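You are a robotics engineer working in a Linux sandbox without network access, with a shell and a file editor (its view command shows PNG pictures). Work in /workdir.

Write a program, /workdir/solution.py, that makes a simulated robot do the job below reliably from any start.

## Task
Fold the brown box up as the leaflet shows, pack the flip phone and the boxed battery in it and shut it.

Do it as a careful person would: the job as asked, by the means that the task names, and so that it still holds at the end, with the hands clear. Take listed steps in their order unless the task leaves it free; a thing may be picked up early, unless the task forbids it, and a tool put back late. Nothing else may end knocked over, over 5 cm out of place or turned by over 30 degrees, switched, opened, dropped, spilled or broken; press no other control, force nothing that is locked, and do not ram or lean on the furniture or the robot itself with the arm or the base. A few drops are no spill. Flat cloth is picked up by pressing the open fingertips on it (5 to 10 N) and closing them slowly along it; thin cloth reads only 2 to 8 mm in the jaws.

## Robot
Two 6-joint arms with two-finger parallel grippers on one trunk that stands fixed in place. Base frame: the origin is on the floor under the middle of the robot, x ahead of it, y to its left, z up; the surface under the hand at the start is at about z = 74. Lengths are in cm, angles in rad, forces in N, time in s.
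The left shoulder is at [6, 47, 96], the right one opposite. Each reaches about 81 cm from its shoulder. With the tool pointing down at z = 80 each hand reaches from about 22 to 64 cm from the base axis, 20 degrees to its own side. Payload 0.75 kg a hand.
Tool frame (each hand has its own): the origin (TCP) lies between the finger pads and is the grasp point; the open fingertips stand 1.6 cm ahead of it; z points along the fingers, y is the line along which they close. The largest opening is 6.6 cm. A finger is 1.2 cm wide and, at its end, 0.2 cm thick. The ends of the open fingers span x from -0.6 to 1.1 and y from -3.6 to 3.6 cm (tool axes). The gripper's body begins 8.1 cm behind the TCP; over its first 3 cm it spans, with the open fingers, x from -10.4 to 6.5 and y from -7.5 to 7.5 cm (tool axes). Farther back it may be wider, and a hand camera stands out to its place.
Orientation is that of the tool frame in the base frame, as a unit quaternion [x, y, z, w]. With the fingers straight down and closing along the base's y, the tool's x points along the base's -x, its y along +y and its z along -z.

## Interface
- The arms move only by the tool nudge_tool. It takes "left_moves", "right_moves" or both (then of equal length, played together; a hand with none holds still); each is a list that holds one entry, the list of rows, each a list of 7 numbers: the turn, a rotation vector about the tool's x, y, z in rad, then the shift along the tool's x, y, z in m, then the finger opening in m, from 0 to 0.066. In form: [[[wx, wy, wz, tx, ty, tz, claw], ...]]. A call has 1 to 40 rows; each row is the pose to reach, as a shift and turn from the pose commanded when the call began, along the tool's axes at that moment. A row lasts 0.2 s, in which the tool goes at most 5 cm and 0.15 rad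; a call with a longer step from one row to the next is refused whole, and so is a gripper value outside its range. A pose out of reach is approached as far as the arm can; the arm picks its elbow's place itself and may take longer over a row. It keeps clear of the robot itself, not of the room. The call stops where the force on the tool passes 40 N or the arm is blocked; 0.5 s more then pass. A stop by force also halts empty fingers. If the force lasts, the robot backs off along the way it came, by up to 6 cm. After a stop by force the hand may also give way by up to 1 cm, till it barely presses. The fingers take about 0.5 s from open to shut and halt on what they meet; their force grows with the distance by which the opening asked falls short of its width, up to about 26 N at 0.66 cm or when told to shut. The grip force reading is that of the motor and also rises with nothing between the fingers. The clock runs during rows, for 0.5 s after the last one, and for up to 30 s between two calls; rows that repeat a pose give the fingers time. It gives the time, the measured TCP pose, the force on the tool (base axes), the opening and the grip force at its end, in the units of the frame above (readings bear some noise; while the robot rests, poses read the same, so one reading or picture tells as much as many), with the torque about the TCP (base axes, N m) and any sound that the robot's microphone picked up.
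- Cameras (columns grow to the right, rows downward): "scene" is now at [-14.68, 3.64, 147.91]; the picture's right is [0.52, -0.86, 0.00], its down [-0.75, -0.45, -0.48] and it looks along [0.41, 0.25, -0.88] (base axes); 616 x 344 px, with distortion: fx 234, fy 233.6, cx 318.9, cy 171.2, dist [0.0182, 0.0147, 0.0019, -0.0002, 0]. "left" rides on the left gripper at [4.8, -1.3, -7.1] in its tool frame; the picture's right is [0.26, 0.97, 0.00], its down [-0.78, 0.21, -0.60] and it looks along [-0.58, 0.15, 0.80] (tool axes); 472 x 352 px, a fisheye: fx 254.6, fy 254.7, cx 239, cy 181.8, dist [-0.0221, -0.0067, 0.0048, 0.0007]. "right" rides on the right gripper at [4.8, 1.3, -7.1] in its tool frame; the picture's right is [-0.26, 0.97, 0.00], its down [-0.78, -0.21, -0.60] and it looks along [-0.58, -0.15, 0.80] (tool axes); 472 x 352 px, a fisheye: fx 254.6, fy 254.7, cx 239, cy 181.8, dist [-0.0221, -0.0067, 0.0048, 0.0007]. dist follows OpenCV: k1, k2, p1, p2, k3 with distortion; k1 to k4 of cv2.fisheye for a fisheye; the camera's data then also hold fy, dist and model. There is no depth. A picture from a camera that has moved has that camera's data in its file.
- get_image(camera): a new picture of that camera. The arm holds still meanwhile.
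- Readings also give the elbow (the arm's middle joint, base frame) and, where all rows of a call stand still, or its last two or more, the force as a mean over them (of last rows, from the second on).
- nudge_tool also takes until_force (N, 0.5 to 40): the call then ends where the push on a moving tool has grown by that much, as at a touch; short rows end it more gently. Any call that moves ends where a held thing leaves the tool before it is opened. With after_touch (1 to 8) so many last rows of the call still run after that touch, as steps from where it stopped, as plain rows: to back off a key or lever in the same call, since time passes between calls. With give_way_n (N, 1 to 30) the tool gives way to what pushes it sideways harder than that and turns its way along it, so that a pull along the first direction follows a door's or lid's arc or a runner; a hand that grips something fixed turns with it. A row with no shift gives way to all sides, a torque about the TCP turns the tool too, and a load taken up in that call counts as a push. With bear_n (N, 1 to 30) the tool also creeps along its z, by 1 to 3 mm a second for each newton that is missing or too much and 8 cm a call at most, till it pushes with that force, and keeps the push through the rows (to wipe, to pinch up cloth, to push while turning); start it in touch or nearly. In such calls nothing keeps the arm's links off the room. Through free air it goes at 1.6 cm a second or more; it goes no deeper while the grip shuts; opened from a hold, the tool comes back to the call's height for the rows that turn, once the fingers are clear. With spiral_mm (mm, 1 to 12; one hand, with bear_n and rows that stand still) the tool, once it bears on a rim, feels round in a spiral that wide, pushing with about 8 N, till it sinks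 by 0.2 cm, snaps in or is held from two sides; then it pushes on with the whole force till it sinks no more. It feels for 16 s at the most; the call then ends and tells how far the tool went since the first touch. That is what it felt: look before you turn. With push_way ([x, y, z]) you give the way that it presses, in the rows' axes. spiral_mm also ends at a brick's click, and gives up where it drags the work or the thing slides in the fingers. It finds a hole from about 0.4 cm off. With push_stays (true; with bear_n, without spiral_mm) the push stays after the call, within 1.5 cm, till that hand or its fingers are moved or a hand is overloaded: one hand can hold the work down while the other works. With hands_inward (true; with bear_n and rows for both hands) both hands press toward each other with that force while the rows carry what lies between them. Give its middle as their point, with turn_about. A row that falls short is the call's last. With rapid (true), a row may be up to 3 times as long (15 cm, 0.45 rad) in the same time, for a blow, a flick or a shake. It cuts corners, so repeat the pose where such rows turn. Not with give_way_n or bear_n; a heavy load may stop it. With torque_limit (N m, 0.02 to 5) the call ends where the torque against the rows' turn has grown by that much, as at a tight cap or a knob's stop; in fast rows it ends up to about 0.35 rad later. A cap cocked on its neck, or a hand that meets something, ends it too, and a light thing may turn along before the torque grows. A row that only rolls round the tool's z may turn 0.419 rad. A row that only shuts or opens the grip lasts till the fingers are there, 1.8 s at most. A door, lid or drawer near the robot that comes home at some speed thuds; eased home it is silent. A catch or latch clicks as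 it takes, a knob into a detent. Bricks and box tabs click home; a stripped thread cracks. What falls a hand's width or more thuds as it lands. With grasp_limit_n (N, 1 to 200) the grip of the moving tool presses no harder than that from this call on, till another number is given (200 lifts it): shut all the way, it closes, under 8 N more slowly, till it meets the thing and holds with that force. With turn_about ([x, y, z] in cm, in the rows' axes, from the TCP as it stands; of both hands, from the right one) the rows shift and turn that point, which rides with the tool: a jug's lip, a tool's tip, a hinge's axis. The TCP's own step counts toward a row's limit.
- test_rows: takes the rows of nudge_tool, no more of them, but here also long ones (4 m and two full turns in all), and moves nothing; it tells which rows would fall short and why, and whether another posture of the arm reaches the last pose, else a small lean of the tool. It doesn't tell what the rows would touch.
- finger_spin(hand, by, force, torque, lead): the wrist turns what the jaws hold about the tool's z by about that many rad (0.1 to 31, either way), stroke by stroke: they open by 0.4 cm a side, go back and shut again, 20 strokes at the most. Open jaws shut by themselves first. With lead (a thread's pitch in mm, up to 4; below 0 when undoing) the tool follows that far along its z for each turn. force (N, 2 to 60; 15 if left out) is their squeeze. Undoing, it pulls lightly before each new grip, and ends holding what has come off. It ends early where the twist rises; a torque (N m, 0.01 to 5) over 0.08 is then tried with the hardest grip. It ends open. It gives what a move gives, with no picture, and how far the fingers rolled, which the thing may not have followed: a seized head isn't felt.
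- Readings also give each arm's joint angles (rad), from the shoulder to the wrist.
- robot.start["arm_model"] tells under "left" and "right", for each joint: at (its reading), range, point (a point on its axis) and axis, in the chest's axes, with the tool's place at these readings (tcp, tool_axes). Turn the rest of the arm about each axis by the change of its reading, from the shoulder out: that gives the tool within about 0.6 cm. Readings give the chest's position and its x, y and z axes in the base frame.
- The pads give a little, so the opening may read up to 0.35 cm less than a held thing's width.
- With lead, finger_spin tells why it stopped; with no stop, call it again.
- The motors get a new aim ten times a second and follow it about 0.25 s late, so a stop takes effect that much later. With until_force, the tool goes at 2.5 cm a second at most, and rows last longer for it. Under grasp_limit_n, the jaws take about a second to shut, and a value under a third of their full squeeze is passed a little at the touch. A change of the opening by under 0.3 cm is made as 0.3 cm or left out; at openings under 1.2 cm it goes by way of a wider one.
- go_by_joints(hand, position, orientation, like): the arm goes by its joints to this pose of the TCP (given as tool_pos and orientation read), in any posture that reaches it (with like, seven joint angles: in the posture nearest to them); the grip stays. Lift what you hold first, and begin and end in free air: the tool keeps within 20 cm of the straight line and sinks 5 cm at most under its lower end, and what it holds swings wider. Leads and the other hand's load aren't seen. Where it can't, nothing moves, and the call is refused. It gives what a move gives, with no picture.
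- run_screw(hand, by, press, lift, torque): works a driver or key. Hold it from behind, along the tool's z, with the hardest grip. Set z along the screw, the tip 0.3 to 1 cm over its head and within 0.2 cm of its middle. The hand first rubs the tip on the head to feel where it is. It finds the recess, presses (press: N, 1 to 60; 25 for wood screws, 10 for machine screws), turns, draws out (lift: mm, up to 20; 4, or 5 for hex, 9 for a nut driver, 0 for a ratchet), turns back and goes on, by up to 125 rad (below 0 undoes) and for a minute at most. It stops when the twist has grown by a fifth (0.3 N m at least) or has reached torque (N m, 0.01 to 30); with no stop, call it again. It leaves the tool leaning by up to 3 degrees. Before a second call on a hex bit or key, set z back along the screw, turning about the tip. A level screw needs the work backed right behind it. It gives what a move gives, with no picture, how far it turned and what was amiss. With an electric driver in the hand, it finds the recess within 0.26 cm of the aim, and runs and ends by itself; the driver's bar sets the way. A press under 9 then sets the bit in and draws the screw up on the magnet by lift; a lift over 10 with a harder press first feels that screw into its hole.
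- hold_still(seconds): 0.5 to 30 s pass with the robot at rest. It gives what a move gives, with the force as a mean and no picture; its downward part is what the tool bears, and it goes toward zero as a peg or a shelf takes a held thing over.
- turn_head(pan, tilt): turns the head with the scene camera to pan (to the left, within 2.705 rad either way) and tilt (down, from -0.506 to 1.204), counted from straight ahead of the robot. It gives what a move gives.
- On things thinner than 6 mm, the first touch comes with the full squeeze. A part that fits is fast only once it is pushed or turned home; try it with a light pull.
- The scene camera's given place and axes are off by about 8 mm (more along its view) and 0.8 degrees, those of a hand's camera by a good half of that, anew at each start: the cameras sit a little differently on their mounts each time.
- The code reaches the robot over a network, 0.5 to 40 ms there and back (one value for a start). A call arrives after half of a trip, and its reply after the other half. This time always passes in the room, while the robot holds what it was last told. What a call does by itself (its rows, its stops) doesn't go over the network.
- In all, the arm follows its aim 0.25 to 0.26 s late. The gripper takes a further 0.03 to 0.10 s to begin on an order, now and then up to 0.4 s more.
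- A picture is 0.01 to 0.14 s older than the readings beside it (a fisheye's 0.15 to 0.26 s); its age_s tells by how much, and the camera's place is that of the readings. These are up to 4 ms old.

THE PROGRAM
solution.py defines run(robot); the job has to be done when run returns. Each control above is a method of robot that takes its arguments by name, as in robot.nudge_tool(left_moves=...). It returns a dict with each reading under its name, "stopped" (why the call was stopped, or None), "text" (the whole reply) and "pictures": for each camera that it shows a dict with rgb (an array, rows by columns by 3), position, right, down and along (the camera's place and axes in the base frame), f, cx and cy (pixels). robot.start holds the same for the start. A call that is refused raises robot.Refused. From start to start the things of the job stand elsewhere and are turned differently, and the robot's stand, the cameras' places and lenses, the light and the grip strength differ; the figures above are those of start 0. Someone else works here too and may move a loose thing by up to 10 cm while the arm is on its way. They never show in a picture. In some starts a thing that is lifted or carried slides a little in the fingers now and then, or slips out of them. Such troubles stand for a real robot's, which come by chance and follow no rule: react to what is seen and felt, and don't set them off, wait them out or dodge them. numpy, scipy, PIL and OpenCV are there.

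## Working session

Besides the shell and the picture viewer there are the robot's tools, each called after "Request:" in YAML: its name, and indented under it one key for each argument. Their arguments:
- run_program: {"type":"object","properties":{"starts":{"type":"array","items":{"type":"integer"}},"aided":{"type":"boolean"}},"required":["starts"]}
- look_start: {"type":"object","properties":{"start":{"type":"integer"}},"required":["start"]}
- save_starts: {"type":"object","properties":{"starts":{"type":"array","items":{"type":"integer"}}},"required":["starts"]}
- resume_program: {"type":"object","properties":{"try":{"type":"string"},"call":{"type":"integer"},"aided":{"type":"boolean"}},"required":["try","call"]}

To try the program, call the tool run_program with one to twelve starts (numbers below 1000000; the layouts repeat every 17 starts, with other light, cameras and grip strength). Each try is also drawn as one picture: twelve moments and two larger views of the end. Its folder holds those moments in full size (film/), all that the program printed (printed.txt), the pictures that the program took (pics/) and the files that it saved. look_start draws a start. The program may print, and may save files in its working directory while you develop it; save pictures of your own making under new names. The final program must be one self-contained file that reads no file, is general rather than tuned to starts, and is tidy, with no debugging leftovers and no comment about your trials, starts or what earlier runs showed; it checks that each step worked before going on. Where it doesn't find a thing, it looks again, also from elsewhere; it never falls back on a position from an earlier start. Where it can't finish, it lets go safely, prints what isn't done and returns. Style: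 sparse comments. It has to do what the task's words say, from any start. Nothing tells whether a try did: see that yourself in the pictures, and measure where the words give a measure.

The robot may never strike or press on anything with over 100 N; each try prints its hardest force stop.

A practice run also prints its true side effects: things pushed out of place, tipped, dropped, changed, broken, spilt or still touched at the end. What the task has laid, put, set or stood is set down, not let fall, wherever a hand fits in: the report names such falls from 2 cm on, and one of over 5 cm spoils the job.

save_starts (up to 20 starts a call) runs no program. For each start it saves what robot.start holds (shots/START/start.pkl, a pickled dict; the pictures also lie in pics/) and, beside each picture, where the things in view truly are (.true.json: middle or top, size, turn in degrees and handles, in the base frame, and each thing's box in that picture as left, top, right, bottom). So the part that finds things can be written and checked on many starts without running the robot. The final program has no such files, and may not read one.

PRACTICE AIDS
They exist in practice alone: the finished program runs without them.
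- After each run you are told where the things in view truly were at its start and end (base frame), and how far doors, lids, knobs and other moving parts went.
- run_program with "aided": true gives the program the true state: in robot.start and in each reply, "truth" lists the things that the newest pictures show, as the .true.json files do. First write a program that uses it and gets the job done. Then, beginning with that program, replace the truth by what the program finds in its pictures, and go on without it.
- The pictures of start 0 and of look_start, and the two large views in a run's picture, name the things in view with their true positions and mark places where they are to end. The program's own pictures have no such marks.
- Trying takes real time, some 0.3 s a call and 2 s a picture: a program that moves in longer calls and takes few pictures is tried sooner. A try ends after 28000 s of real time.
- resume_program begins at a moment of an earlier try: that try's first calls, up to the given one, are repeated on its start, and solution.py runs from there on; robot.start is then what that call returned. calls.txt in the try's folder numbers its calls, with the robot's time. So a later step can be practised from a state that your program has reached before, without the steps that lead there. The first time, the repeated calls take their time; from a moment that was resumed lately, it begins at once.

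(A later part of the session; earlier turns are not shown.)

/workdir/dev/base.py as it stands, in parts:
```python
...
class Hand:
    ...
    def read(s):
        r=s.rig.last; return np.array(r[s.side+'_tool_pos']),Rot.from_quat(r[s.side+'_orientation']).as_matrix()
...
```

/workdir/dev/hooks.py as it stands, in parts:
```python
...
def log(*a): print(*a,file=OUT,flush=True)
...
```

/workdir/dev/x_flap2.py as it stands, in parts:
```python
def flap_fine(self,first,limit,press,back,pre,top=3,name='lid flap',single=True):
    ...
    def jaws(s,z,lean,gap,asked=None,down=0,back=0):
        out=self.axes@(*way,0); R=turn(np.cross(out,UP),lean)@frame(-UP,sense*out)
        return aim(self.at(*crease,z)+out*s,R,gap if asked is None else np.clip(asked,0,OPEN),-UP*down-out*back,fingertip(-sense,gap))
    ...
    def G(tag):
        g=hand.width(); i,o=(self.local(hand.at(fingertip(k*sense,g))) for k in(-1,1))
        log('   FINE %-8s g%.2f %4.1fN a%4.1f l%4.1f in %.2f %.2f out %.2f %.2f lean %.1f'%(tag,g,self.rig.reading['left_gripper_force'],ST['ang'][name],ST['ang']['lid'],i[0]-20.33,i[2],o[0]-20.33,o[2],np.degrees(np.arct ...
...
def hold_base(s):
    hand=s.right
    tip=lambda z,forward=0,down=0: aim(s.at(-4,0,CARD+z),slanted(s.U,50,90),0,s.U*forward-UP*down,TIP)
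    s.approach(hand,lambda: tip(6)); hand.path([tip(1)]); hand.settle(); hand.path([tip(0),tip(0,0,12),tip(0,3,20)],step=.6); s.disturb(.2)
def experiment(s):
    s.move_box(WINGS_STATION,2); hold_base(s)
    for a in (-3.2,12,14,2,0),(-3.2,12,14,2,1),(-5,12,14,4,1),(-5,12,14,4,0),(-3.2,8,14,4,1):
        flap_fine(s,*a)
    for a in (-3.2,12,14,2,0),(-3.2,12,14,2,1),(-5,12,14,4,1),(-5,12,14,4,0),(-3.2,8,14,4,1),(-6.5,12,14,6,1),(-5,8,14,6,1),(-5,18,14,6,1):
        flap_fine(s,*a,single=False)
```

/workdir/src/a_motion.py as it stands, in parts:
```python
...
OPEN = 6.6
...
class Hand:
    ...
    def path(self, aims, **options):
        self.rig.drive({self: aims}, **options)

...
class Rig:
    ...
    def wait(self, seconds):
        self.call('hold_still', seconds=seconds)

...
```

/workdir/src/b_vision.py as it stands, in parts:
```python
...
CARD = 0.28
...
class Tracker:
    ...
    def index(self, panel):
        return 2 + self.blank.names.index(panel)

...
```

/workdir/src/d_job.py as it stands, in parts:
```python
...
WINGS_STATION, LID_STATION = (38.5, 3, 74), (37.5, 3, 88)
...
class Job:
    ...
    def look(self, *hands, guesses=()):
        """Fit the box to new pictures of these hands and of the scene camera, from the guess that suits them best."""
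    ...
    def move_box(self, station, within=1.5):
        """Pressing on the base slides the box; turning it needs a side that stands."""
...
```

```bash
cd /workdir && cat dev/hooks.py dev/build.py dev/x_flap2.py dev/seg.sh dev/sub.py dev/mock.py; cat src/c_things.py
```

```text
# ======== dev hooks
import sys,os,pickle,base64,traceback,zlib
np.set_printoptions(precision=2,suppress=True,linewidth=200)
OUT=open('out.txt','w'); LOOKS=[]; MARKS={}; ST=dict(n=0,T=[],job=None,ang={},pose=None)
def log(*a): print(*a,file=OUT,flush=True)
def abbr(n): return ''.join(w[0] if w!='wing' else 'W' for w in n.split())
def take_truth(r):
    if r.get('truth'):
        ST['T']=r['truth']; ST['fresh']=set()
        for t in r['truth']:
            if t['name']=='brown box': ST['pose']=np.r_[t['centre'][:2],t['yaw']+90]; ST['tilt']=t['tilt']; ST['fresh'].add('pose')
            elif 'now' in t and t['name'].startswith('brown box'): ST['ang'][t['name'][10:]]=t['now']; ST['fresh'].add(t['name'][10:])
class Proxy:
    def __init__(s,robot): s.r=robot; s.start=robot.start; s.Refused=robot.Refused
    def __getattr__(s,name):
        def f(**kw):
            old=dict(ST['ang']); r=getattr(s.r,name)(**kw); ST['n']+=1; take_truth(r)
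            extra=[l for l in r['text'].split('\n') if l.strip() and not l.startswith(('t:','left_','right_','chest','head pan','left joints','right joints','stops so far'))]
            if extra and name!='get_image': log('   ! #%d'%ST['n'],' | '.join(extra)[:200])
            return r
        return f
def where(): return '/'.join('%s:%d'%(f.name,f.lineno) for f in traceback.extract_stack() if 'solution' in f.filename and f.name not in('run','attempt','path','drive','drive_','where','<module>','track_','look','look_','shift','view','locate_','<lambda>'))[-46:]
_drive=Rig.drive; SHOWN={}
def drive_(s,paths,*a,**k):
    try: return _drive(s,paths,*a,**k)
    finally:
        job=ST['job']; ch=' '.join('%s=%.0f'%(abbr(n),v) for n,v in ST['ang'].items() if abs(v-SHOWN.get(n,0))>1.5); SHOWN.update({n:v for n,v in ST['ang'].items() if abs(v-SHOWN.get(n,0))>1.5})
        if ST['pose'] is not None and (abs(ST['pose']-SHOWN.get('pose',0))>[.15,.15,1.5]).any(): SHOWN['pose']=ST['pose']; ch+=' box%s'%ST['pose']
        if ST.get('tilt'): ch+=' TILT%d'%ST['tilt']
        for h in paths: log('#%d'%ST['n'],where(),h.side[0],job.local(h.at(h.tip)).round(1),'e',((h.at(h.tip)-h.p-h.R@h.tip)@job.axes).round(1),'g%.2f'%h.width(),'F',np.round(s.reading[h.side+'_contact_force']),ch)
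Rig.drive=drive_
def pack_view(v):
    p={k:x for k,x in v.picture.items() if k!='rgb'}; p['png']=cv2.imencode('.png',v.picture['rgb'])[1]
    return dict(pic=p,side=v.hand and v.hand.side,way=v.way.copy() if v.hand else None,read={k:x for k,x in ST['job'].rig.reading.items() if k not in('pictures','text','truth')})
_track=Job.track; _fit=Tracker.fit
def fit_(s,views):
    r=_fit(s,views); ST['fit']=r; return r
Tracker.fit=fit_
def track_(s,views):
    tr=s.tracker; rec=dict(n=ST['n'],where=where(),views=[pack_view(v) for v in views],x=tr.x.copy(),P=tr.P.copy(),fl=dict(tr.finger_looks),places={t.name:tuple(p) for t,p in s.places.items()},ang=dict(ST['ang']),pose=ST['pose'],fresh=set(ST.get('fresh',())),T=ST['T'])
    ok=_track(s,views); x=ST['fit'][0]; rec['post']=x; LOOKS.append(rec); msg=''
    if ST['pose'] is not None:
        msg='dpose %s'%(np.r_[x[:2],np.degrees(x[2])]-ST['pose']).round(1)
        for n,v in ST['ang'].items():
            i=tr.index(n); e=np.degrees(x[i])-v
            if n in ST['fresh'] and (abs(e)>2.5 or rec['P'][i,i]>rad(3)**2): msg+=' %s=%.0f(%+.1f)'%(abbr(n),v,e)
            if FIX and n in ST['fresh'] and abs(e)>FIX: tr.assume(i,rad(v),rad(1)); msg+='FIXED'
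    else: msg='pose %s '%s.pose().round(1)+' '.join('%s=%.0f'%(abbr(n),np.degrees(x[tr.index(n)])) for n in tr.blank.names[1:] if rec['P'][tr.index(n),tr.index(n)]>rad(2)**2)
    log('LOOK%d #%d'%(len(LOOKS)-1,ST['n']),where(),'ok' if ok else 'FAILED',np.array(ST['fit'][2]),msg)
    if not ok and FIX and 'pose' in ST['fresh']:
        tr.assume(np.arange(3),np.r_[ST['pose'][:2],rad(ST['pose'][2])],np.r_[.2,.2,rad(.7)]); _track(s,views); log('   refit',np.array(ST['fit'][2])); return True
    return ok
Job.track=track_
_loc=locate_finely; SIGHTS=[]
def locate_(tracker,view,thing,*a):
    r=_loc(tracker,view,thing,*a); t=[t for t in ST['T'] if t['name']==thing.name]; msg=''
    if t: msg='err %s %.0f'%(r[0].p+UP*thing.height/2-t[0]['centre'],wrap(r[0].heading-t[0]['yaw']-90*(thing is BATTERY)))
    SIGHTS.append(dict(n=ST['n'],view=pack_view(view),x=tracker.x.copy(),thing=thing.name,args=a,t=t,r=(tuple(r[0]),r[1])))
    log('SIGHT%d #%d'%(len(SIGHTS)-1,ST['n']),where(),thing.name,r[0].p.round(1),r[0].heading,'%.2f'%r[1],msg); return r
locate_finely=locate_
def mark(job,name):
    log('MARK',name,ST['n'],'t=%.0f'%job.rig.reading['t'])
    MARKS[name]=zlib.compress(pickle.dumps(dict(n=ST['n'],x=job.tracker.x,P=job.tracker.P,lj=job.tracker.last_joints,fl=job.tracker.finger_looks,casts=job.casts,places={t.name:tuple(p) for t,p in job.places.items()},ang=ST['ang'],pose=ST['pose'],
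        extra={k:v for k,v in job.__dict__.items() if isinstance(v,(int,float,bool,str,set))},clicks=job.rig.clicks,read={k:v for k,v in job.rig.reading.items() if k not in('pictures','text','truth','arm_model')},
        hands={h.side:dict({k:v for k,v in h.__dict__.items() if k not in('rig','chain')},chain=h.chain.__dict__) for h in(job.left,job.right)})))
def marked(name):
    f=getattr(Job,name)
    def g(s,*a,**k):
        key=name+''.join('_'+(abbr(x) if isinstance(x,str) else x.name[0] if isinstance(x,Thing) else '') for x in a[:2] if isinstance(x,(str,Thing))); i=0
        while key+'.%d'%i in MARKS: i+=1
        mark(s,key+'.%d'%i); return f(s,*a,**k)
    g.__name__='where'; g.__code__=g.__code__.replace(co_name='where'); setattr(Job,name,g)
for name in 'survey clear_table fold_sides fold_ears fold_ear fold_front raise_front_wall roll_hem seat_hem press_hem fold_lid_flaps fold pack_things pack move_box shut swing_lid tuck_flap'.split():
    if hasattr(Job,name): marked(name)
_recover=Job.recover
def recover_(s):
    log('TROUBLE #%d'%ST['n'],sys.exc_info()[1],[f'{f.name}:{f.lineno}' for f in traceback.extract_tb(sys.exc_info()[2])][1:7]); ST['troubles']=ST.get('troubles',0)+1
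    if ST['troubles']>MAXTROUBLE: raise SystemExit
    return _recover(s)
Job.recover=recover_
_init=Job.__init__
def init_(s,robot):
    take_truth(robot.start)
    if not SAVED: _init(s,Proxy(robot)); ST['job']=s; return
    m=min((pickle.loads(zlib.decompress(base64.b64decode(b))) for b in SAVED),key=lambda m:abs(m['read']['t']-robot.start['t'])+10*sum(norm(np.subtract(m['read'][k],robot.start[k])) for k in('left_tool_pos','right_tool_pos'))); P=Proxy(robot); P.start=dict(robot.start,pictures={})
    ci=Chain.__init__; Chain.__init__=lambda c,start,side: c.__dict__.update(m['hands'][side]['chain']); _init(s,P); Chain.__init__=ci
    for h in(s.left,s.right): h.__dict__.update({k:v for k,v in m['hands'][h.side].items() if k!='chain'})
    tr=s.tracker; tr.found=True; tr.x,tr.P,tr.last_joints,tr.finger_looks=m['x'],m['P'],m['lj'],m['fl']; s.casts=m['casts']; s.__dict__.update(m['extra']); s.rig.clicks=m['clicks']
    s.places={t:Place(*m['places'][t.name]) for t in(PHONE,BATTERY) if t.name in m['places']}; ST.update(n=m['n'],job=s,ang=m['ang'],pose=m['pose']); take_truth(robot.start)
Job.__init__=init_
_steps=Job.steps
Job.steps=lambda s: PLAN(s,_steps(s))
_run=run
def run(robot):
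    try: _run(robot)
    except SystemExit: log('GAVE UP')
    except Exception: log('CRASH',traceback.format_exc()); raise
    finally:
        job=ST['job']; log('END t=%.0f'%job.rig.reading['t'],{abbr(k):round(v) for k,v in ST['ang'].items()})
        pickle.dump(dict(looks=LOOKS,sights=SIGHTS,casts=job.casts,chains={h.side:h.chain.__dict__ for h in(job.left,job.right)}),open('looks.pkl','wb')); pickle.dump(MARKS,open('marks.pkl','wb'))
# build.py [clean] | [fix=N] [trouble=N] [from=RUN:MARK] [plan='expr with s, steps']
import sys,glob,pickle,base64,zlib,py_compile
A=dict(a.split('=',1) if '=' in a else (a,1) for a in sys.argv[1:])
src=''.join(open(f).read() for f in sorted(glob.glob('/workdir/src/?_*.py')))
if 'clean' not in A:
    saved=None
    if 'from' in A:
        saved=[]
        for one in A['from'].split(','):
            run,mk=one.split(':'); run=sorted(glob.glob(f'/workdir/runs/{run}*'))[0]; b=pickle.load(open(run+'/marks.pkl','rb'))[mk]; saved.append(base64.b64encode(b))
            print(run.split('/')[-1],'call',pickle.loads(zlib.decompress(b))['n'])
    src+=open('/workdir/dev/hooks.py').read()+f"FIX={A.get('fix',0)}; MAXTROUBLE={A.get('trouble',99)}; PLAN=lambda s,steps: {A.get('plan','steps')}\nSAVED={saved!r}\n"
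    if 'extra' in A: src+=open(A['extra']).read()
open('/workdir/solution.py','w').write(src); compile(src,'solution.py','exec')

def flap_fine(self,first,limit,press,back,pre,top=3,name='lid flap',single=True):
    hand=self.left
    crease,way,length=FLAPS[name]; sense=self.upright(hand,self.at(*crease),self.axes@(*way,0))[0]
    def jaws(s,z,lean,gap,asked=None,down=0,back=0):
        out=self.axes@(*way,0); R=turn(np.cross(out,UP),lean)@frame(-UP,sense*out)
        return aim(self.at(*crease,z)+out*s,R,gap if asked is None else np.clip(asked,0,OPEN),-UP*down-out*back,fingertip(-sense,gap))
    def felt():
        gap=hand.width(); return (hand.at(fingertip(-sense,gap))-self.at(*crease))@self.axes@(*way,0),gap
    def span(lean): return -s*cos(lean)+np.sqrt(max(length**2-(s*sin(lean))**2,0))
    s=length+.55-OPEN; edge=length
    if norm(jaws(s,6.5,0,OPEN).p-hand.p)>2.5: self.approach(hand,lambda: jaws(s,6.5,0,OPEN))
    hand.path([jaws(s,1.2,first,OPEN)]); hand.settle(); a0=ST['ang'].get(name,0)
    def G(tag):
        g=hand.width(); i,o=(self.local(hand.at(fingertip(k*sense,g))) for k in(-1,1))
        log('   FINE %-8s g%.2f %4.1fN a%4.1f l%4.1f in %.2f %.2f out %.2f %.2f lean %.1f'%(tag,g,self.rig.reading['left_gripper_force'],ST['ang'][name],ST['ang']['lid'],i[0]-20.33,i[2],o[0]-20.33,o[2],np.degrees(np.arctan2(o[2]-i[2],g))))
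    log('RES',first,limit,press,back,pre,'a0 %.1f'%a0)
    hand.path([jaws(s,CARD,first,OPEN),jaws(s,CARD,first,OPEN,down=12)],step=.6); self.disturb(.8); G('down')
    hand.path([jaws(s,CARD,first,edge-s,edge-s-.7,press,back)],hold=3,grasp_limit_n=200); s,gap=felt(); G('shut')
    if pre: hand.path([jaws(s,CARD,first,span(first),span(first)-1.3,press,back)],hold=4,grasp_limit_n=limit); s,gap=felt(); G('pre')
    leans=np.arange(first+1,top,1.)
    if single:
        for f in leans: hand.path([jaws(s,CARD,f,span(f),span(f)-1.3,press,back)],grasp_limit_n=limit); G('%.1f'%f)
    else: hand.path([jaws(s,CARD,f,span(f),span(f)-1.3,press,back) for f in leans],hold=1,grasp_limit_n=limit); G('end')
    hand.path([jaws(s,CARD,top/2,OPEN,down=8),jaws(s,CARD+.5,2,OPEN),jaws(s,6.5,0,OPEN)],touch=True,hold=2)
def hold_base(s):
    hand=s.right
    tip=lambda z,forward=0,down=0: aim(s.at(-4,0,CARD+z),slanted(s.U,50,90),0,s.U*forward-UP*down,TIP)
    s.approach(hand,lambda: tip(6)); hand.path([tip(1)]); hand.settle(); hand.path([tip(0),tip(0,0,12),tip(0,3,20)],step=.6); s.disturb(.2)
def experiment(s):
    s.move_box(WINGS_STATION,2); hold_base(s)
    for a in (-3.2,12,14,2,0),(-3.2,12,14,2,1),(-5,12,14,4,1),(-5,12,14,4,0),(-3.2,8,14,4,1):
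        flap_fine(s,*a)
    for a in (-3.2,12,14,2,0),(-3.2,12,14,2,1),(-5,12,14,4,1),(-5,12,14,4,0),(-3.2,8,14,4,1),(-6.5,12,14,6,1),(-5,8,14,6,1),(-5,18,14,6,1):
        flap_fine(s,*a,single=False)
#!/bin/bash
# seg.sh RUN FROMCALL TOCALL [width]
f=$(ls -d /workdir/runs/$1* | head -1)
awk -v a=$2 -v b=$3 '{ if (match($0,/#[0-9]+/)) n=substr($0,RSTART+1,RLENGTH-1)+0; if (n>=a && n<=b) print }' $f/out.txt | grep -v "settle:" | sed -E 's/^(#[0-9]+|LOOK[0-9]+ #[0-9]+|SIGHT[0-9]+ #[0-9]+) [^ ]*\/([a-z_]+:[0-9]+) /\1 \2 /; s/\[ +/[/g; s/ +/ /g; s/\. / /g; s/\.\]/]/g' | cut -c1-${4:-150}
A,B,C,D='/workdir/src/a_motion.py','/workdir/src/b_vision.py','/workdir/src/c_things.py','/workdir/src/d_job.py'
def sub(f, a, b, n=1):
    s=open(f).read(); assert s.count(a)>=1, (f,a); assert n!=1 or s.count(a)==1,(f,a,s.count(a)); open(f,'w').write(s.replace(a,b))
def between(f, a, b, new):
    s=open(f).read(); assert s.count(a)==1,(a,s.count(a)); i=s.index(a); j=s.index(b,i); open(f,'w').write(s[:i]+new+s[j:])
# dry run of src/ on an ideal robot with fake vision: python3 dev/mock.py START...
import traceback,sys,pickle,json,glob,os,time
for f in sorted(glob.glob('/workdir/src/?_*.py')): exec(compile(open(f).read(),f,'exec'),globals())
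from scipy.spatial import cKDTree
np.set_printoptions(precision=1,suppress=True,linewidth=200)
def boxpts(x,y,z,h=1.2):
    g=np.array(np.meshgrid(*[np.linspace(a,b,max(2,int((b-a)/h)+1)) for a,b in(x,y,z)])).reshape(3,-1).T
    return g[np.any((g==g.min(0))|(g==g.max(0)),1)]
BODY=np.vstack([boxpts((-2.8,2.8),(-7.5,7.5),(-10.5,-7.5)),boxpts((-2.8,2.8),(-3.5,3.5),(-20,-10.5)),boxpts((4.5,6.8),(-2.5,2.5),(-9.8,-7.4)),boxpts((-12,-7),(-2.3,2.3),(-14,-9))])
def fingers(g): return np.array([[x,k*(g/2+y),1.6-b] for b in np.arange(0,7.6,1.) for x in(-.23-.35*b,.25,.74+.21*b) for y in(.09*b,.23+.41*b) for k in(-1,1)])
def cloud(ch,q,g):
    p,R,P,A=ch.forward(q); arm=np.array([P[4]+(P[2]-P[4])*t+2.8*np.array(o) for t in np.linspace(0,1,16) for o in[(1,0,0),(-1,0,0),(0,1,0),(0,-1,0),(0,0,1),(0,0,-1)]])
    return p+BODY@R.T,p+fingers(g)@R.T,arm,np.linalg.norm(P[4]-P[1])
def where(): return '/'.join('%s:%d'%(f.name,f.lineno) for f in traceback.extract_stack() if 'd_job' in f.filename and f.name not in('run','attempt','<lambda>'))[-60:]
class Robot:
    class Refused(Exception): pass
    def __init__(s,S): s.start=S; s.r=dict(S,stopped=None,text=''); s.n=0; s.t=0; s.pics=0
    def nudge_tool(s,**kw):
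        s.n+=1
        for k in('left','right'):
            if k+'_moves' in kw:
                rows=np.array(kw[k+'_moves'][0]); assert len(rows)<=40 and rows[:,6].min()>=0 and rows[:,6].max()<=.066+1e-9
                d=np.diff(np.vstack([0*rows[0],rows]),axis=0); assert norm(d[:,3:6],axis=1).max()<.05,where()
                for a,b in zip(np.vstack([0*rows[0],rows]),rows): assert norm(rotvec(rot(a[:3]).T@rot(b[:3])))<.15,where()
        s.t+=.2*len(rows)+.5; return s.r
    def hold_still(s,seconds): s.n+=1; s.t+=seconds; return s.r
    def turn_head(s,pan,tilt): return s.r
    def test_rows(s,**kw): return s.r
_send=Rig.send
def send(s,rows,options):
    W['robot'].r=r=dict(W['robot'].r); job=W['job']; m=dict(hands=99,plate=99,table=99,leaflet=99,reach=99,q5=99,card=99,wall=99)
    card=cKDTree(job.card_points())
    for row in rows:
        C={h:cloud(h.chain,*((row[h][2][0],row[h][1].gap) if h in row else (h.q,h.gap))) for h in(s.left,s.right)}
        m['hands']=min(m['hands'],cKDTree(np.vstack(C[s.left][:3])).query(np.vstack(C[s.right][:3]))[0].min())
        for h in row:
            X=np.vstack(C[h][:3]); m['plate']=min(m['plate'],np.maximum(X[:,0]-18.5,X[:,2]-83.3).min()); m['table']=min(m['table'],C[h][0][:,2].min()-74)
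            m['leaflet']=min(m['leaflet'],np.maximum(58+.35*(X[:,2]-74)-X[:,0],np.maximum(-X[:,1],X[:,1]-45)).min()); m['reach']=min(m['reach'],60.6-C[h][3]); m['q5']=min(m['q5'],abs(row[h][2][0][4])*10)
            m['card']=min(m['card'],card.query(C[h][0])[0].min()+1); m['wall']=min(m['wall'],60-np.vstack(C[h][:2])[:,1].max())
    bad={k:round(float(v),1) for k,v in m.items() if v<dict(q5=3.5).get(k,2)}
    if bad: print('  call',W['robot'].n,[h.side for h in row],bad,where())
    for h,(cmd,a,(q,load,way)) in rows[-1].items():
        k=h.side; qq=np.array(r[k+'_joint angles'],float); qq[JOINTS]=q; p,R=h.chain.pose(q); g=a.gap
        for t,pl in W['things'].items():
            if g<t.width and norm((pl.p-p-R@TIP)[:2])<2 and (p+R@TIP)[2]<TABLE+1.5 and W['held'] is None and t.hand==k: W['held']=(t,h,R.T@(pl.p-p),R.T@heading(pl.heading))
        if W['held'] and W['held'][1] is h:
            t,_,d,e=W['held']; e=R@e; W['things'][t]=Place(p+R@d,np.degrees(np.arctan2(e[1],e[0])))
            if g>t.width: W['held']=None
            g=max(g,t.width)
        if 'seat_hem' in where(): g=max(g,.84)
        r.update({k+'_tool_pos':list(p),k+'_orientation':list(Rotation.from_matrix(R).as_quat()),k+'_joint angles':list(qq),k+'_gripper_width':g})
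    if 'seat_hem' in where() and any(row[h][1].push[2]<-15 for h in row): r['text']='heard: click, click'
    else: r['text']=''
    _send(s,rows,options)
Rig.send=send
def view(s,hand=None): W['robot'].pics+=1; return namedtuple('V','hand')(hand)
def track(s,views):
    tr=s.tracker
    for i in range(3,17):
        if tr.P[i,i]>rad(3)**2 and tr.blank.names[i-2].split()[-1] in('side','wing','lid'): tr.x[i]+=rad(5)
    tr.P[:17,:17]=np.eye(17)*1e-6; tr.found=True
    if 'tuck_flap' in where(): tr.x[tr.index('lid')]=rad(93); tr.x[tr.index('back wall')]=rad(87)
    return True
def find_box(s,view):
    if not W.get('found'): s.tracker.x[:3]=W['pose']; W['found']=1
    return True
def locate_finely(tr,view,thing,centre,size,floor): pl=W['things'][thing]; return Place(np.r_[pl.p[:2],floor],pl.heading),.8
Job.view,Job.track,Job.find_box=view,track,find_box; Tracker.evidence=lambda *a:0; Tracker.fit=lambda s,v:(s.x,)
_init=Job.__init__
def init(s,robot): _init(s,robot); W['job']=s
Job.__init__=init
_rec=Job.recover
def rec(s): print('  TROUBLE',sys.exc_info()[1],[f'{f.name}:{f.lineno}' for f in traceback.extract_tb(sys.exc_info()[2])][1:7]); raise SystemExit
Job.recover=rec
if os.path.exists('/workdir/dev/mock_extra.py'): exec(open('/workdir/dev/mock_extra.py').read())
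for n in sys.argv[1:]:
    S=pickle.load(open(f'/workdir/shots/{n}/start.pkl','rb'))
    T=json.load(open(glob.glob(f'/workdir/shots/{n}/pics/*scene.true.json')[0])); T={t['name']:t for t in (T if isinstance(T,list) else T['things'])}
    b=T['brown box']; W=dict(robot=Robot(S),pose=np.r_[b['centre'][:2],rad(b['yaw']+90)],held=None,things={t:Place(np.r_[T[t.name]['centre'][:2],TABLE],T[t.name]['yaw']+90*(t is BATTERY)) for t in(PHONE,BATTERY)})
    print('start',n,W['pose']*[1,1,57.3],*[(p.p[:2],p.heading) for p in W['things'].values()]); t0=time.time()
    try: run(W['robot'])
    except SystemExit: pass
    print('  end calls',W['robot'].n,'t %.0f'%W['robot'].t,'pics',W['robot'].pics,'cpu %.0f'%(time.time()-t0))
# ---------------------------------------------------------------- the things to pack

Thing = namedtuple('Thing', 'name hand length width height marks')
Place = namedtuple('Place', 'p heading')

# marks on the top face: colour class, weight, and the rectangle along and across the thing
PHONE = Thing('flip phone', 'left', 10.2, 5.1, 1.8, (
    ('purple', -0.3, -6.1, 6.1, 3.5), ('purple', 1, -5.0, 5.1, 2.5), ('purple', -1, -2.85, 0.35, 1.45),
    ('dark', 1, -2.85, 0.35, 1.45)))
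BATTERY = Thing('boxed battery', 'right', 7.0, 4.2, 1.6, (
    ('teal', -0.6, -3.5, 4.5, 3.1), ('teal', 1, 2.1, 3.5, 2.1),
    ('dark', -0.4, -1.6, 2.0, 1.7), ('dark', 1, -0.95, 1.3, 0.9)))


def corners(thing, place, margin=0.0):
    along, across = heading(place.heading), heading(place.heading + 90)
    return np.array([place.p + along * a * (thing.length / 2 + margin) + across * b * (thing.width / 2 + margin)
                     + UP * z for a in (-1, 1) for b in (-1, 1) for z in (0, thing.height)])


def stencils(thing, angle, per_cm):
    half = int((thing.length / 2 + 2) * per_cm)
    x, y = np.mgrid[-half:half + 1, -half:half + 1] / per_cm
    along, across = x * cos(angle) + y * sin(angle), y * cos(angle) - x * sin(angle)
    layers = {}
    for colour, weight, a, b, side in thing.marks:
        depth = np.minimum(np.minimum(along - a, b - along), side - abs(across))
        cover = ramp(depth * per_cm, -0.5, 0.5)
        layers[colour] = (layers.get(colour, 0) * (1 - cover) + weight * cover).astype(np.float32)
    return layers


def locate(tracker, view, thing, centre, size, floor, headings, per_cm):
    """Best match of the thing's top face in a level window: its place and a score of up to 1."""
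    count, blobs = cv2.connectedComponents((view.dark > 0.5).astype(np.uint8))
    fingers = np.isin(blobs, blobs[-1][blobs[-1] > 0]) if view.hand else np.zeros(blobs.shape, bool)
    clear = 1 - cv2.dilate(fingers.astype(np.float32), np.ones((5, 5)))
    size = np.add(size, thing.length + 4)
    layers = {}
    for colour in {mark[0] for mark in thing.marks}:
        layers[colour], points = tracker.top_view(view, getattr(view, colour) * clear, centre, size,
                                                  floor + thing.height, per_cm)
    best = (-np.inf,)
    for angle in headings:
        masks = stencils(thing, angle, per_cm)
        scores = [cv2.matchTemplate(layers[c], m, cv2.TM_CCORR) / m[m > 0].sum() for c, m in masks.items()]
        score = (sum(scores) + np.minimum(*scores)) / 3
        i, j = np.unravel_index(score.argmax(), score.shape)
        half = (len(points) - len(score)) // 2
        best = max(best, (score[i, j], *points[i + half, j + half, :2], angle))
    return Place(np.array([best[1], best[2], floor]), best[3]), best[0]


def locate_finely(tracker, view, thing, centre, size, floor):
    place, _ = locate(tracker, view, thing, centre, size, floor, range(0, 360, 10), 3)
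    return locate(tracker, view, thing, place.p, (1.6, 1.6), floor, place.heading + np.arange(-10, 11, 2), 8)
```

```bash
cd /workdir && cat > dev/x_flap3.py <<'EOF'
exec_src=None
EOF
python3 - <<'EOF'
s=open('/workdir/dev/x_flap2.py').read()
s=s[:s.index('def experiment')]+'''def experiment(s):
    s.move_box(WINGS_STATION,2); hold_base(s)
    for a,single in ((-3.2,12,14,2,0),True),((-3.2,12,14,2,0),False),((-3.2,16,14,3,0),True),((-3.2,20,14,3,0),True):
        flap_fine(s,*a,top=22,single=single); s.look(s.left)
        if ST['ang']['lid flap']>2: break
'''
open('/workdir/dev/x_flap3.py','w').write(s)
EOF
python3 dev/build.py fix=3 trouble=2 from=046_start6:move_box.6 plan="[('x',lambda: experiment(s))]" extra=dev/x_flap3.py; grep -n "FINE\|RES" runs/047_start6/out.txt | head -40
```

```text
046_start6 call 141
23:RES -3.2 12 14 2 0 a0 -0.0
25:   FINE down     g6.53  0.0N a 0.0 l-0.0 in -2.44 0.15 out 4.08 -0.13 lean -2.4
27:   FINE shut     g5.51  6.3N a 0.1 l-0.0 in -2.02 0.11 out 3.48 -0.11 lean -2.2
29:   FINE -2.2     g5.50  9.7N a 1.4 l-0.0 in -2.10 0.10 out 3.40 -0.06 lean -1.6
31:   FINE -1.2     g5.50  9.4N a 3.1 l-0.0 in -2.10 0.09 out 3.40 0.03 lean -0.6
33:   FINE -0.2     g5.48  9.3N a 4.1 l-0.0 in -2.10 0.10 out 3.38 0.09 lean -0.0
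35:   FINE 0.8      g5.48 10.0N a 5.6 l-0.0 in -2.11 0.11 out 3.37 0.20 lean 0.9
37:   FINE 1.8      g5.46  9.8N a 7.3 l-0.0 in -2.08 0.10 out 3.38 0.30 lean 2.2
39:   FINE 2.8      g5.45 10.0N a 8.2 l-0.0 in -2.08 0.10 out 3.36 0.37 lean 2.8
44:RES -3.2 12 14 2 1 a0 0.5
46:   FINE down     g6.60  0.1N a 0.5 l-0.0 in -2.50 0.14 out 4.10 -0.12 lean -2.3
48:   FINE shut     g5.63  7.4N a 0.2 l-0.0 in -2.14 0.10 out 3.48 -0.13 lean -2.3
50:   FINE pre      g5.63  9.7N a 0.1 l-0.0 in -2.21 0.10 out 3.41 -0.14 lean -2.4
52:   FINE -2.2     g5.62 10.1N a 1.9 l-0.0 in -2.21 0.09 out 3.40 -0.06 lean -1.5
54:   FINE -1.2     g5.62  9.8N a 2.7 l-0.0 in -2.22 0.10 out 3.39 0.01 lean -1.0
56:   FINE -0.2     g5.62  9.9N a 4.6 l-0.0 in -2.23 0.10 out 3.39 0.11 lean 0.1
58:   FINE 0.8      g5.60 10.0N a 6.1 l-0.0 in -2.22 0.10 out 3.38 0.20 lean 1.1
60:   FINE 1.8      g5.59  9.6N a 7.6 l-0.0 in -2.24 0.10 out 3.35 0.30 lean 2.1
62:   FINE 2.8      g5.58  9.5N a 8.7 l-0.0 in -2.24 0.10 out 3.34 0.38 lean 2.9
65:RES -5 12 14 4 1 a0 0.5
67:   FINE down     g6.50  0.1N a 0.5 l-0.0 in -2.62 0.26 out 3.86 -0.15 lean -3.6
69:   FINE shut     g5.56  5.6N a 0.5 l-0.0 in -1.61 0.26 out 3.94 -0.14 lean -4.1
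71:   FINE pre      g4.32  4.0N a 0.5 l-0.0 in -0.81 0.21 out 3.50 -0.16 lean -4.8
73:   FINE -4.0     g3.55  4.3N a 0.5 l-0.0 in -0.24 0.10 out 3.30 -0.17 lean -4.3
75:   FINE -3.0     g3.34 10.3N a 1.8 l-0.0 in 0.04 0.07 out 3.37 -0.12 lean -3.3
77:   FINE -2.0     g3.31  9.4N a 2.2 l-0.0 in 0.06 0.08 out 3.36 -0.08 lean -2.8
79:   FINE -1.0     g3.31  9.8N a 3.3 l-0.1 in 0.04 0.09 out 3.35 -0.01 lean -1.6
81:   FINE 0.0      g3.30  9.0N a 4.3 l-0.1 in 0.05 0.10 out 3.35 0.07 lean -0.6
83:   FINE 1.0      g3.31  9.7N a 5.2 l-0.1 in 0.07 0.08 out 3.38 0.10 lean 0.3
85:   FINE 2.0      g3.30  9.5N a 5.9 l-0.1 in 0.07 0.08 out 3.37 0.13 lean 0.9
90:RES -5 12 14 4 0 a0 1.2
92:   FINE down     g6.55  0.0N a 1.2 l-0.0 in -2.42 0.32 out 4.11 -0.10 lean -3.6
94:   FINE shut     g5.50  5.5N a 1.2 l-0.0 in -1.43 0.20 out 4.06 -0.16 lean -3.7
96:   FINE -4.0     g4.34  2.4N a 1.1 l-0.0 in -1.00 0.12 out 3.33 -0.18 lean -4.0
98:   FINE -3.0     g3.83  6.7N a 2.5 l-0.0 in -0.44 0.10 out 3.38 -0.10 lean -3.1
100:   FINE -2.0     g3.77  5.2N a 3.1 l-0.0 in -0.39 0.10 out 3.38 -0.06 lean -2.4
102:   FINE -1.0     g3.77  5.4N a 4.1 l-0.0 in -0.40 0.12 out 3.37 0.02 lean -1.5
104:   FINE 0.0      g3.77  5.0N a 4.9 l-0.0 in -0.42 0.12 out 3.34 0.08 lean -0.7
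106:   FINE 1.0      g3.77  5.1N a 5.8 l-0.0 in -0.42 0.12 out 3.35 0.13 lean 0.2
108:   FINE 2.0      g3.77  5.1N a 7.2 l-0.0 in -0.42 0.11 out 3.35 0.21 lean 1.4
```

Request:
resume_program:
  try: "046_start6"
  call: 141
  aided: true

```text
start 6: the program ran to its end; ended at 340 s after 139 calls; force stops 0; side effects: none; picture: runs/048_start6/film.png
truly, at the start (base frame, cm): brown box middle [37.3, 15.5, 74.1], turned -87.0 degrees; flip phone middle [42.1, 42.7, 74.9], turned -9.0 degrees; brown box inside top [37.5, 15.5, 74.3], turned -87.0 degrees; boxed battery middle [35.1, -5.7, 74.8], turned -18.0 degrees; brown box left side middle [36.7, 26.8, 74.1], turned to 0.0 degrees (shut 90.0, open 0.0); brown box right front ear middle [29.9, 3.8, 74.1], turned to -0.0 degrees (shut 90.0, open 0.0); brown box left front ear middle [28.7, 26.3, 74.1], turned to -0.0 degrees (shut 90.0, open 0.0); brown box left back ear middle [44.5, 27.2, 74.1], turned to 0.0 degrees (shut 90.0, open 0.0); brown box right side middle [37.9, 4.2, 74.1], turned to 0.0 degrees (shut 90.0, open 0.0); brown box wall top middle [27.0, 14.9, 74.1], turned to -0.0 degrees (shut 90.0, open 0.0); brown box front wall middle [29.5, 15.1, 74.1], turned to -0.0 degrees (shut 90.0, open 0.0); brown box inner wall middle [24.6, 14.8, 74.1], turned to -0.0 degrees (shut 90.0, open 0.0); brown box right back ear middle [45.7, 4.6, 74.1], turned to 0.0 degrees (shut 90.0, open 0.0); brown box left lid wing middle [52.1, 26.5, 74.1], turned to 0.0 degrees (shut 90.0, open 0.0); brown box back wall middle [45.1, 15.9, 74.1], turned to -0.0 degrees (shut 90.0, open 0.0); brown box right lid wing middle [53.2, 6.1, 74.1], turned to 0.0 degrees (shut 90.0, open 0.0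)
truly, at the end (base frame, cm): brown box middle [38.4, 2.7, 74.1], turned -17.0 degrees; flip phone middle [42.1, 42.7, 74.9], turned -9.0 degrees; brown box inside top [38.4, 2.9, 74.3], turned -17.0 degrees; boxed battery middle [50.7, -13.5, 74.8], turned -1.0 degrees; red charging lead middle [34.0, -30.9, 74.2]; brown box inner wall middle [34.5, -9.4, 74.2], turned to -0.0 degrees (shut 90.0, open 0.0); red small plug middle [47.1, -27.7, 74.4], turned -90.0 degrees; brown box wall top middle [35.3, -7.1, 74.2], turned to -0.0 degrees (shut 90.0, open 0.0); red large plug middle [47.2, -34.1, 74.4], turned -90.0 degrees; brown box front wall middle [36.0, -4.7, 74.2], turned to 0.7 degrees (shut 90.0, open 0.0); brown box left front ear middle [26.6, -1.9, 76.3], turned to -12.3 degrees (shut 90.0, open 0.0); yellow charging lead middle [34.0, -43.7, 74.2]; brown box right front ear middle [46.7, -8.3, 74.2], turned to 1.0 degrees (shut 90.0, open 0.0); brown box lid flap middle [45.0, 23.7, 74.2], turned to 0.3 degrees (shut 90.0, open 0.0); brown box left lid wing middle [33.2, 20.5, 74.2], turned to 0.2 degrees (shut 90.0, open 0.0); yellow small plug middle [47.1, -40.5, 74.4], turned -90.0 degrees
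truly, parts that move: brown box left side turns from 90 (shut) to 0 (open) degrees: 0 at the start, 0 to 90.3 on the way, 88.2 at the end; brown box right front ear turns from 90 (shut) to 0 (open) degrees: -0 at the start, -0 to 1.1 on the way, 1 at the end; brown box left front ear turns from 90 (shut) to 0 (open) degrees: -0 at the start, -12.4 to -0 on the way, -12.3 at the end; brown box left back ear turns from 90 (shut) to 0 (open) degrees: 0 at the start, -12.7 to 0 on the way, -12.7 at the end; brown box right side turns from 90 (shut) to 0 (open) degrees: 0 at the start, 0 to 0.6 on the way, 0.5 at the end; brown box wall top turns from 90 (shut) to 0 (open) degrees: -0 at the start, -0 to -0 on the way, -0 at the end; brown box front wall turns from 90 (shut) to 0 (open) degrees: -0 at the start, -0 to 0.9 on the way, 0.7 at the end; brown box inner wall turns from 90 (shut) to 0 (open) degrees: -0 at the start, -0 to -0 on the way, -0 at the end
```

```bash
cd /workdir && grep "FINE\|RES\|TROUBLE\|END" runs/048_start6/out.txt | cut -c1-90 | awk 'NR<=30 || /RES/ || /end/ || NR%3==0' | head -70
```

```text
RES -3.2 12 14 2 0 a0 -0.0
   FINE down     g6.60  1.0N a 0.1 l-0.0 in -2.14 0.10 out 4.45 -0.13 lean -2.0
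   FINE shut     g5.32  0.0N a 0.2 l-0.0 in -1.80 0.09 out 3.51 -0.09 lean -1.9
   FINE -2.2     g5.24  9.5N a 1.5 l-0.0 in -1.87 0.07 out 3.36 -0.06 lean -1.4
   FINE -1.2     g4.91  7.5N a 3.1 l-0.0 in -1.53 0.11 out 3.38 0.07 lean -0.4
   FINE -0.2     g4.80  9.8N a 3.9 l-0.0 in -1.44 0.12 out 3.36 0.13 lean 0.1
   FINE 0.8      g4.79  9.9N a 5.0 l-0.0 in -1.44 0.12 out 3.35 0.20 lean 1.0
   FINE 1.8      g4.79  9.7N a 6.5 l-0.0 in -1.43 0.08 out 3.36 0.25 lean 2.0
   FINE 2.8      g4.78  9.8N a 7.7 l-0.0 in -1.42 0.08 out 3.35 0.32 lean 2.9
   FINE 3.8      g4.78  9.7N a 9.1 l-0.0 in -1.43 0.09 out 3.34 0.41 lean 3.9
   FINE 4.8      g4.76  9.6N a 9.8 l-0.0 in -1.42 0.08 out 3.32 0.49 lean 4.9
   FINE 5.8      g4.75  9.4N a10.6 l-0.0 in -1.45 0.10 out 3.28 0.56 lean 5.6
   FINE 6.8      g3.90  0.0N a 0.1 l-0.0 in -1.43 0.10 out 2.45 0.54 lean 6.4
   FINE 7.8      g3.89  0.0N a 0.1 l-0.0 in -1.42 0.10 out 2.44 0.58 lean 7.0
   FINE 8.8      g3.89  0.0N a 0.1 l-0.0 in -1.44 0.07 out 2.41 0.62 lean 8.0
   FINE 9.8      g3.88  0.1N a 0.1 l-0.0 in -1.43 0.08 out 2.40 0.67 lean 8.6
   FINE 10.8     g3.88  0.0N a 0.1 l-0.0 in -1.43 0.09 out 2.39 0.74 lean 9.5
   FINE 11.8     g3.86  0.1N a 0.1 l-0.0 in -1.44 0.11 out 2.35 0.83 lean 10.6
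   FINE 12.8     g3.85  0.1N a 0.1 l-0.0 in -1.46 0.11 out 2.31 0.88 lean 11.3
   FINE 13.8     g3.88  0.1N a 0.1 l-0.0 in -1.47 0.11 out 2.32 0.93 lean 11.9
   FINE 14.8     g3.86  0.2N a 0.1 l-0.0 in -1.48 0.10 out 2.28 0.97 lean 12.7
   FINE 15.8     g3.84  0.1N a 0.1 l-0.0 in -1.48 0.09 out 2.24 1.04 lean 13.8
   FINE 16.8     g3.85  0.0N a 0.1 l-0.0 in -1.47 0.13 out 2.25 1.12 lean 14.3
   FINE 17.8     g3.84  0.1N a 0.1 l-0.0 in -1.47 0.13 out 2.22 1.18 lean 15.3
   FINE 18.8     g3.84  0.1N a 0.1 l-0.0 in -1.48 0.11 out 2.19 1.22 lean 16.2
   FINE 19.8     g3.83  0.1N a 0.1 l-0.0 in -1.49 0.10 out 2.16 1.26 lean 16.8
   FINE 20.8     g3.82  0.0N a 0.1 l-0.0 in -1.50 0.12 out 2.12 1.33 lean 17.6
   FINE 21.8     g3.82  0.0N a 0.1 l-0.0 in -1.51 0.11 out 2.09 1.38 lean 18.3
RES -3.2 12 14 2 0 a0 0.3
   FINE down     g6.60  0.2N a 0.3 l-0.0 in -2.52 0.11 out 4.07 -0.14 lean -2.2
   FINE end      g4.27  0.1N a 0.2 l-0.0 in -2.41 0.10 out 1.62 1.50 lean 18.2
RES -3.2 16 14 3 0 a0 0.2
   FINE -2.2     g5.06 11.6N a 2.1 l-0.0 in -1.68 0.13 out 3.38 -0.03 lean -1.8
   FINE 0.8      g4.85 13.4N a 5.4 l-0.0 in -1.48 0.11 out 3.37 0.16 lean 0.6
   FINE 3.8      g4.82 13.6N a 9.2 l-0.0 in -1.49 0.12 out 3.32 0.39 lean 3.3
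   FINE 6.8      g4.80 12.1N a12.4 l-0.0 in -1.49 0.12 out 3.28 0.62 lean 5.9
   FINE 9.8      g4.30  0.0N a 0.1 l-0.0 in -1.49 0.14 out 2.77 0.76 lean 8.2
   FINE 12.8     g4.28  0.2N a 0.1 l-0.0 in -1.53 0.16 out 2.67 0.95 lean 10.5
   FINE 15.8     g4.26  0.1N a 0.1 l-0.0 in -1.54 0.15 out 2.60 1.16 lean 13.3
   FINE 18.8     g4.24  0.1N a 0.1 l-0.0 in -1.56 0.14 out 2.50 1.34 lean 15.8
   FINE 21.8     g4.22  0.1N a 0.1 l-0.0 in -1.58 0.15 out 2.40 1.52 lean 18.0
RES -3.2 20 14 3 0 a0 0.3
   FINE shut     g5.40  0.0N a 0.1 l-0.0 in -1.91 0.14 out 3.48 -0.10 lean -2.6
   FINE -0.2     g4.42  9.8N a 4.0 l-0.0 in -1.05 0.14 out 3.37 0.11 lean -0.3
   FINE 2.8      g4.40  8.8N a 7.5 l-0.0 in -1.05 0.13 out 3.35 0.32 lean 2.5
   FINE 5.8      g4.38  8.7N a10.2 l-0.0 in -1.04 0.14 out 3.33 0.52 lean 4.9
   FINE 8.8      g4.01  0.1N a 0.1 l-0.0 in -1.04 0.15 out 2.93 0.69 lean 7.6
   FINE 11.8     g3.98  0.1N a 0.1 l-0.0 in -1.08 0.16 out 2.84 0.85 lean 9.8
   FINE 14.8     g3.97  0.0N a 0.1 l-0.0 in -1.11 0.16 out 2.76 1.03 lean 12.3
   FINE 17.8     g3.96  0.0N a 0.1 l-0.0 in -1.11 0.16 out 2.70 1.20 lean 14.7
   FINE 20.8     g3.95  0.1N a 0.1 l-0.0 in -1.15 0.17 out 2.60 1.39 lean 17.1
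```

```bash
cd /workdir && grep "RES" runs/047_start6/out.txt; python3 - <<'EOF'
s=open('/workdir/dev/x_flap2.py').read()
s=s[:s.index('def experiment')]
s=s.replace("single=True):","single=True,dwell=0):").replace("    hand.path([jaws(s,CARD,top/2,OPEN,down=8)","    for _ in range(dwell): self.rig.wait(10); G('dwell')\n    hand.path([jaws(s,CARD,top/2,OPEN,down=8)")
s+='''def experiment(s):
    s.move_box(WINGS_STATION,2); hold_base(s)
    for a,top in ((-3.2,14,14,3,0),4),((-3.2,14,14,3,0),5),((-3.2,14,14,3,0),7):
        flap_fine(s,*a,top=top,single=False,dwell=3); s.look(s.left); log('RES after',ST['ang']['lid flap'])
'''
open('/workdir/dev/x_flap3.py','w').write(s)
EOF
python3 dev/build.py fix=3 trouble=2 from=046_start6:move_box.6 plan="[('x',lambda: experiment(s))]" extra=dev/x_flap3.py
```

```text
RES -3.2 12 14 2 0 a0 -0.0
RES -3.2 12 14 2 1 a0 0.5
RES -5 12 14 4 1 a0 0.5
RES -5 12 14 4 0 a0 1.2
RES -3.2 8 14 4 1 a0 0.7
RES -3.2 12 14 2 0 a0 0.9
RES -3.2 12 14 2 1 a0 0.4
RES -5 12 14 4 1 a0 0.5
RES -5 12 14 4 0 a0 0.4
RES -3.2 8 14 4 1 a0 0.8
RES -6.5 12 14 6 1 a0 0.5
RES -5 8 14 6 1 a0 0.9
RES -5 18 14 6 1 a0 0.9
046_start6 call 141
```

Request:
resume_program:
  try: "046_start6"
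  call: 141
  aided: true

```text
start 6: the program ran to its end; ended at 367 s after 63 calls; force stops 0; side effects: none; picture: runs/049_start6/film.png
truly, at the start (base frame, cm): brown box middle [37.3, 15.5, 74.1], turned -87.0 degrees; flip phone middle [42.1, 42.7, 74.9], turned -9.0 degrees; brown box inside top [37.5, 15.5, 74.3], turned -87.0 degrees; boxed battery middle [35.1, -5.7, 74.8], turned -18.0 degrees; brown box left side middle [36.7, 26.8, 74.1], turned to 0.0 degrees (shut 90.0, open 0.0); brown box right front ear middle [29.9, 3.8, 74.1], turned to -0.0 degrees (shut 90.0, open 0.0); brown box left front ear middle [28.7, 26.3, 74.1], turned to -0.0 degrees (shut 90.0, open 0.0); brown box left back ear middle [44.5, 27.2, 74.1], turned to 0.0 degrees (shut 90.0, open 0.0); brown box right side middle [37.9, 4.2, 74.1], turned to 0.0 degrees (shut 90.0, open 0.0); brown box wall top middle [27.0, 14.9, 74.1], turned to -0.0 degrees (shut 90.0, open 0.0); brown box front wall middle [29.5, 15.1, 74.1], turned to -0.0 degrees (shut 90.0, open 0.0); brown box inner wall middle [24.6, 14.8, 74.1], turned to -0.0 degrees (shut 90.0, open 0.0); brown box right back ear middle [45.7, 4.6, 74.1], turned to 0.0 degrees (shut 90.0, open 0.0); brown box left lid wing middle [52.1, 26.5, 74.1], turned to 0.0 degrees (shut 90.0, open 0.0); brown box back wall middle [45.1, 15.9, 74.1], turned to -0.0 degrees (shut 90.0, open 0.0); brown box right lid wing middle [53.2, 6.1, 74.1], turned to 0.0 degrees (shut 90.0, open 0.0)
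truly, at the end (base frame, cm): brown box middle [38.5, 3.1, 74.1], turned -17.0 degrees; flip phone middle [42.1, 42.7, 74.9], turned -9.0 degrees; brown box inside top [38.5, 3.2, 74.3], turned -17.0 degrees; boxed battery middle [50.7, -13.5, 74.8], turned -1.0 degrees; red charging lead middle [34.0, -30.9, 74.2]; brown box inner wall middle [34.8, -9.2, 74.2], turned to -0.0 degrees (shut 90.0, open 0.0); red small plug middle [47.1, -27.7, 74.4], turned -90.0 degrees; brown box wall top middle [35.5, -6.8, 74.2], turned to 0.0 degrees (shut 90.0, open 0.0); brown box front wall middle [36.2, -4.4, 74.2], turned to 0.8 degrees (shut 90.0, open 0.0); red large plug middle [47.2, -34.1, 74.4], turned -90.0 degrees; brown box left front ear middle [26.8, -1.8, 76.3], turned to -12.3 degrees (shut 90.0, open 0.0); yellow charging lead middle [34.0, -43.7, 74.2]; brown box right front ear middle [47.0, -7.9, 74.2], turned to 0.9 degrees (shut 90.0, open 0.0); brown box lid flap middle [44.8, 24.1, 74.2], turned to 0.2 degrees (shut 90.0, open 0.0); brown box left lid wing middle [33.1, 20.7, 74.2], turned to 0.2 degrees (shut 90.0, open 0.0); yellow small plug middle [47.1, -40.5, 74.4], turned -90.0 degrees
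truly, parts that move: brown box left side turns from 90 (shut) to 0 (open) degrees: 0 at the start, 0 to 89.6 on the way, 88.1 at the end; brown box right front ear turns from 90 (shut) to 0 (open) degrees: -0 at the start, -0 to 1.1 on the way, 0.9 at the end; brown box left front ear turns from 90 (shut) to 0 (open) degrees: -0 at the start, -12.4 to -0 on the way, -12.3 at the end; brown box left back ear turns from 90 (shut) to 0 (open) degrees: 0 at the start, -12.7 to 0 on the way, -12.6 at the end; brown box right side turns from 90 (shut) to 0 (open) degrees: 0 at the start, 0 to 0.6 on the way, 0.5 at the end; brown box wall top turns from 90 (shut) to 0 (open) degrees: -0 at the start, -0 to -0 on the way, 0 at the end; brown box front wall turns from 90 (shut) to 0 (open) degrees: -0 at the start, -0 to 1 on the way, 0.8 at the end; brown box inner wall turns from 90 (shut) to 0 (open) degrees: -0 at the start, -0 to -0 on the way, -0 at the end
```

```bash
cd /workdir && grep "FINE\|RES\|TROUBLE\|END" runs/049_start6/out.txt | cut -c1-90
```

```text
RES -3.2 14 14 3 0 a0 -0.0
   FINE down     g6.59  0.6N a 0.1 l-0.0 in -2.54 0.12 out 4.05 -0.14 lean -2.3
   FINE shut     g5.69  9.4N a 0.1 l-0.0 in -2.24 0.10 out 3.44 -0.15 lean -2.5
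   FINE end      g5.62 13.0N a 9.8 l-0.0 in -2.29 0.11 out 3.32 0.45 lean 3.4
   FINE dwell    g5.60 12.4N a 9.7 l-0.0 in -2.29 0.11 out 3.30 0.45 lean 3.4
   FINE dwell    g5.58 11.4N a 9.6 l-0.0 in -2.28 0.11 out 3.29 0.44 lean 3.4
   FINE dwell    g5.56 12.5N a 9.6 l-0.0 in -2.28 0.08 out 3.27 0.41 lean 3.4
RES after 0.2
RES -3.2 14 14 3 0 a0 0.2
   FINE down     g6.56  1.3N a 0.2 l-0.0 in -2.40 0.14 out 4.15 -0.13 lean -2.4
   FINE shut     g5.59  6.6N a 0.1 l-0.0 in -2.12 0.11 out 3.47 -0.13 lean -2.5
   FINE end      g5.48 11.1N a10.8 l-0.0 in -2.18 0.12 out 3.28 0.51 lean 4.1
   FINE dwell    g5.46 12.1N a11.2 l-0.0 in -2.17 0.12 out 3.27 0.55 lean 4.4
   FINE dwell    g5.44 12.2N a11.2 l-0.0 in -2.16 0.12 out 3.27 0.54 lean 4.4
   FINE dwell    g5.42 11.4N a11.1 l-0.0 in -2.15 0.12 out 3.26 0.54 lean 4.4
RES after 0.1
RES -3.2 14 14 3 0 a0 0.1
   FINE down     g6.60  0.2N a 0.1 l-0.0 in -2.42 0.17 out 4.17 -0.10 lean -2.3
   FINE shut     g5.60  6.9N a 0.0 l-0.0 in -2.12 0.13 out 3.47 -0.12 lean -2.6
   FINE end      g4.10  0.1N a 0.1 l-0.0 in -2.16 0.14 out 1.92 0.54 lean 5.6
   FINE dwell    g4.30  0.0N a 0.2 l-0.0 in -2.19 0.14 out 2.08 0.58 lean 5.8
   FINE dwell    g4.30  0.0N a 0.2 l-0.0 in -2.22 0.13 out 2.06 0.56 lean 5.7
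   FINE dwell    g4.30  0.1N a 0.2 l-0.0 in -2.22 0.13 out 2.06 0.56 lean 5.7
RES after 0.2
END t=367 {'ls': 88, 'rfe': 1, 'lfe': -12, 'lbe': -13, 'rs': 0, 'wt': 0, 'fw': 1, 'iw': 0,
```

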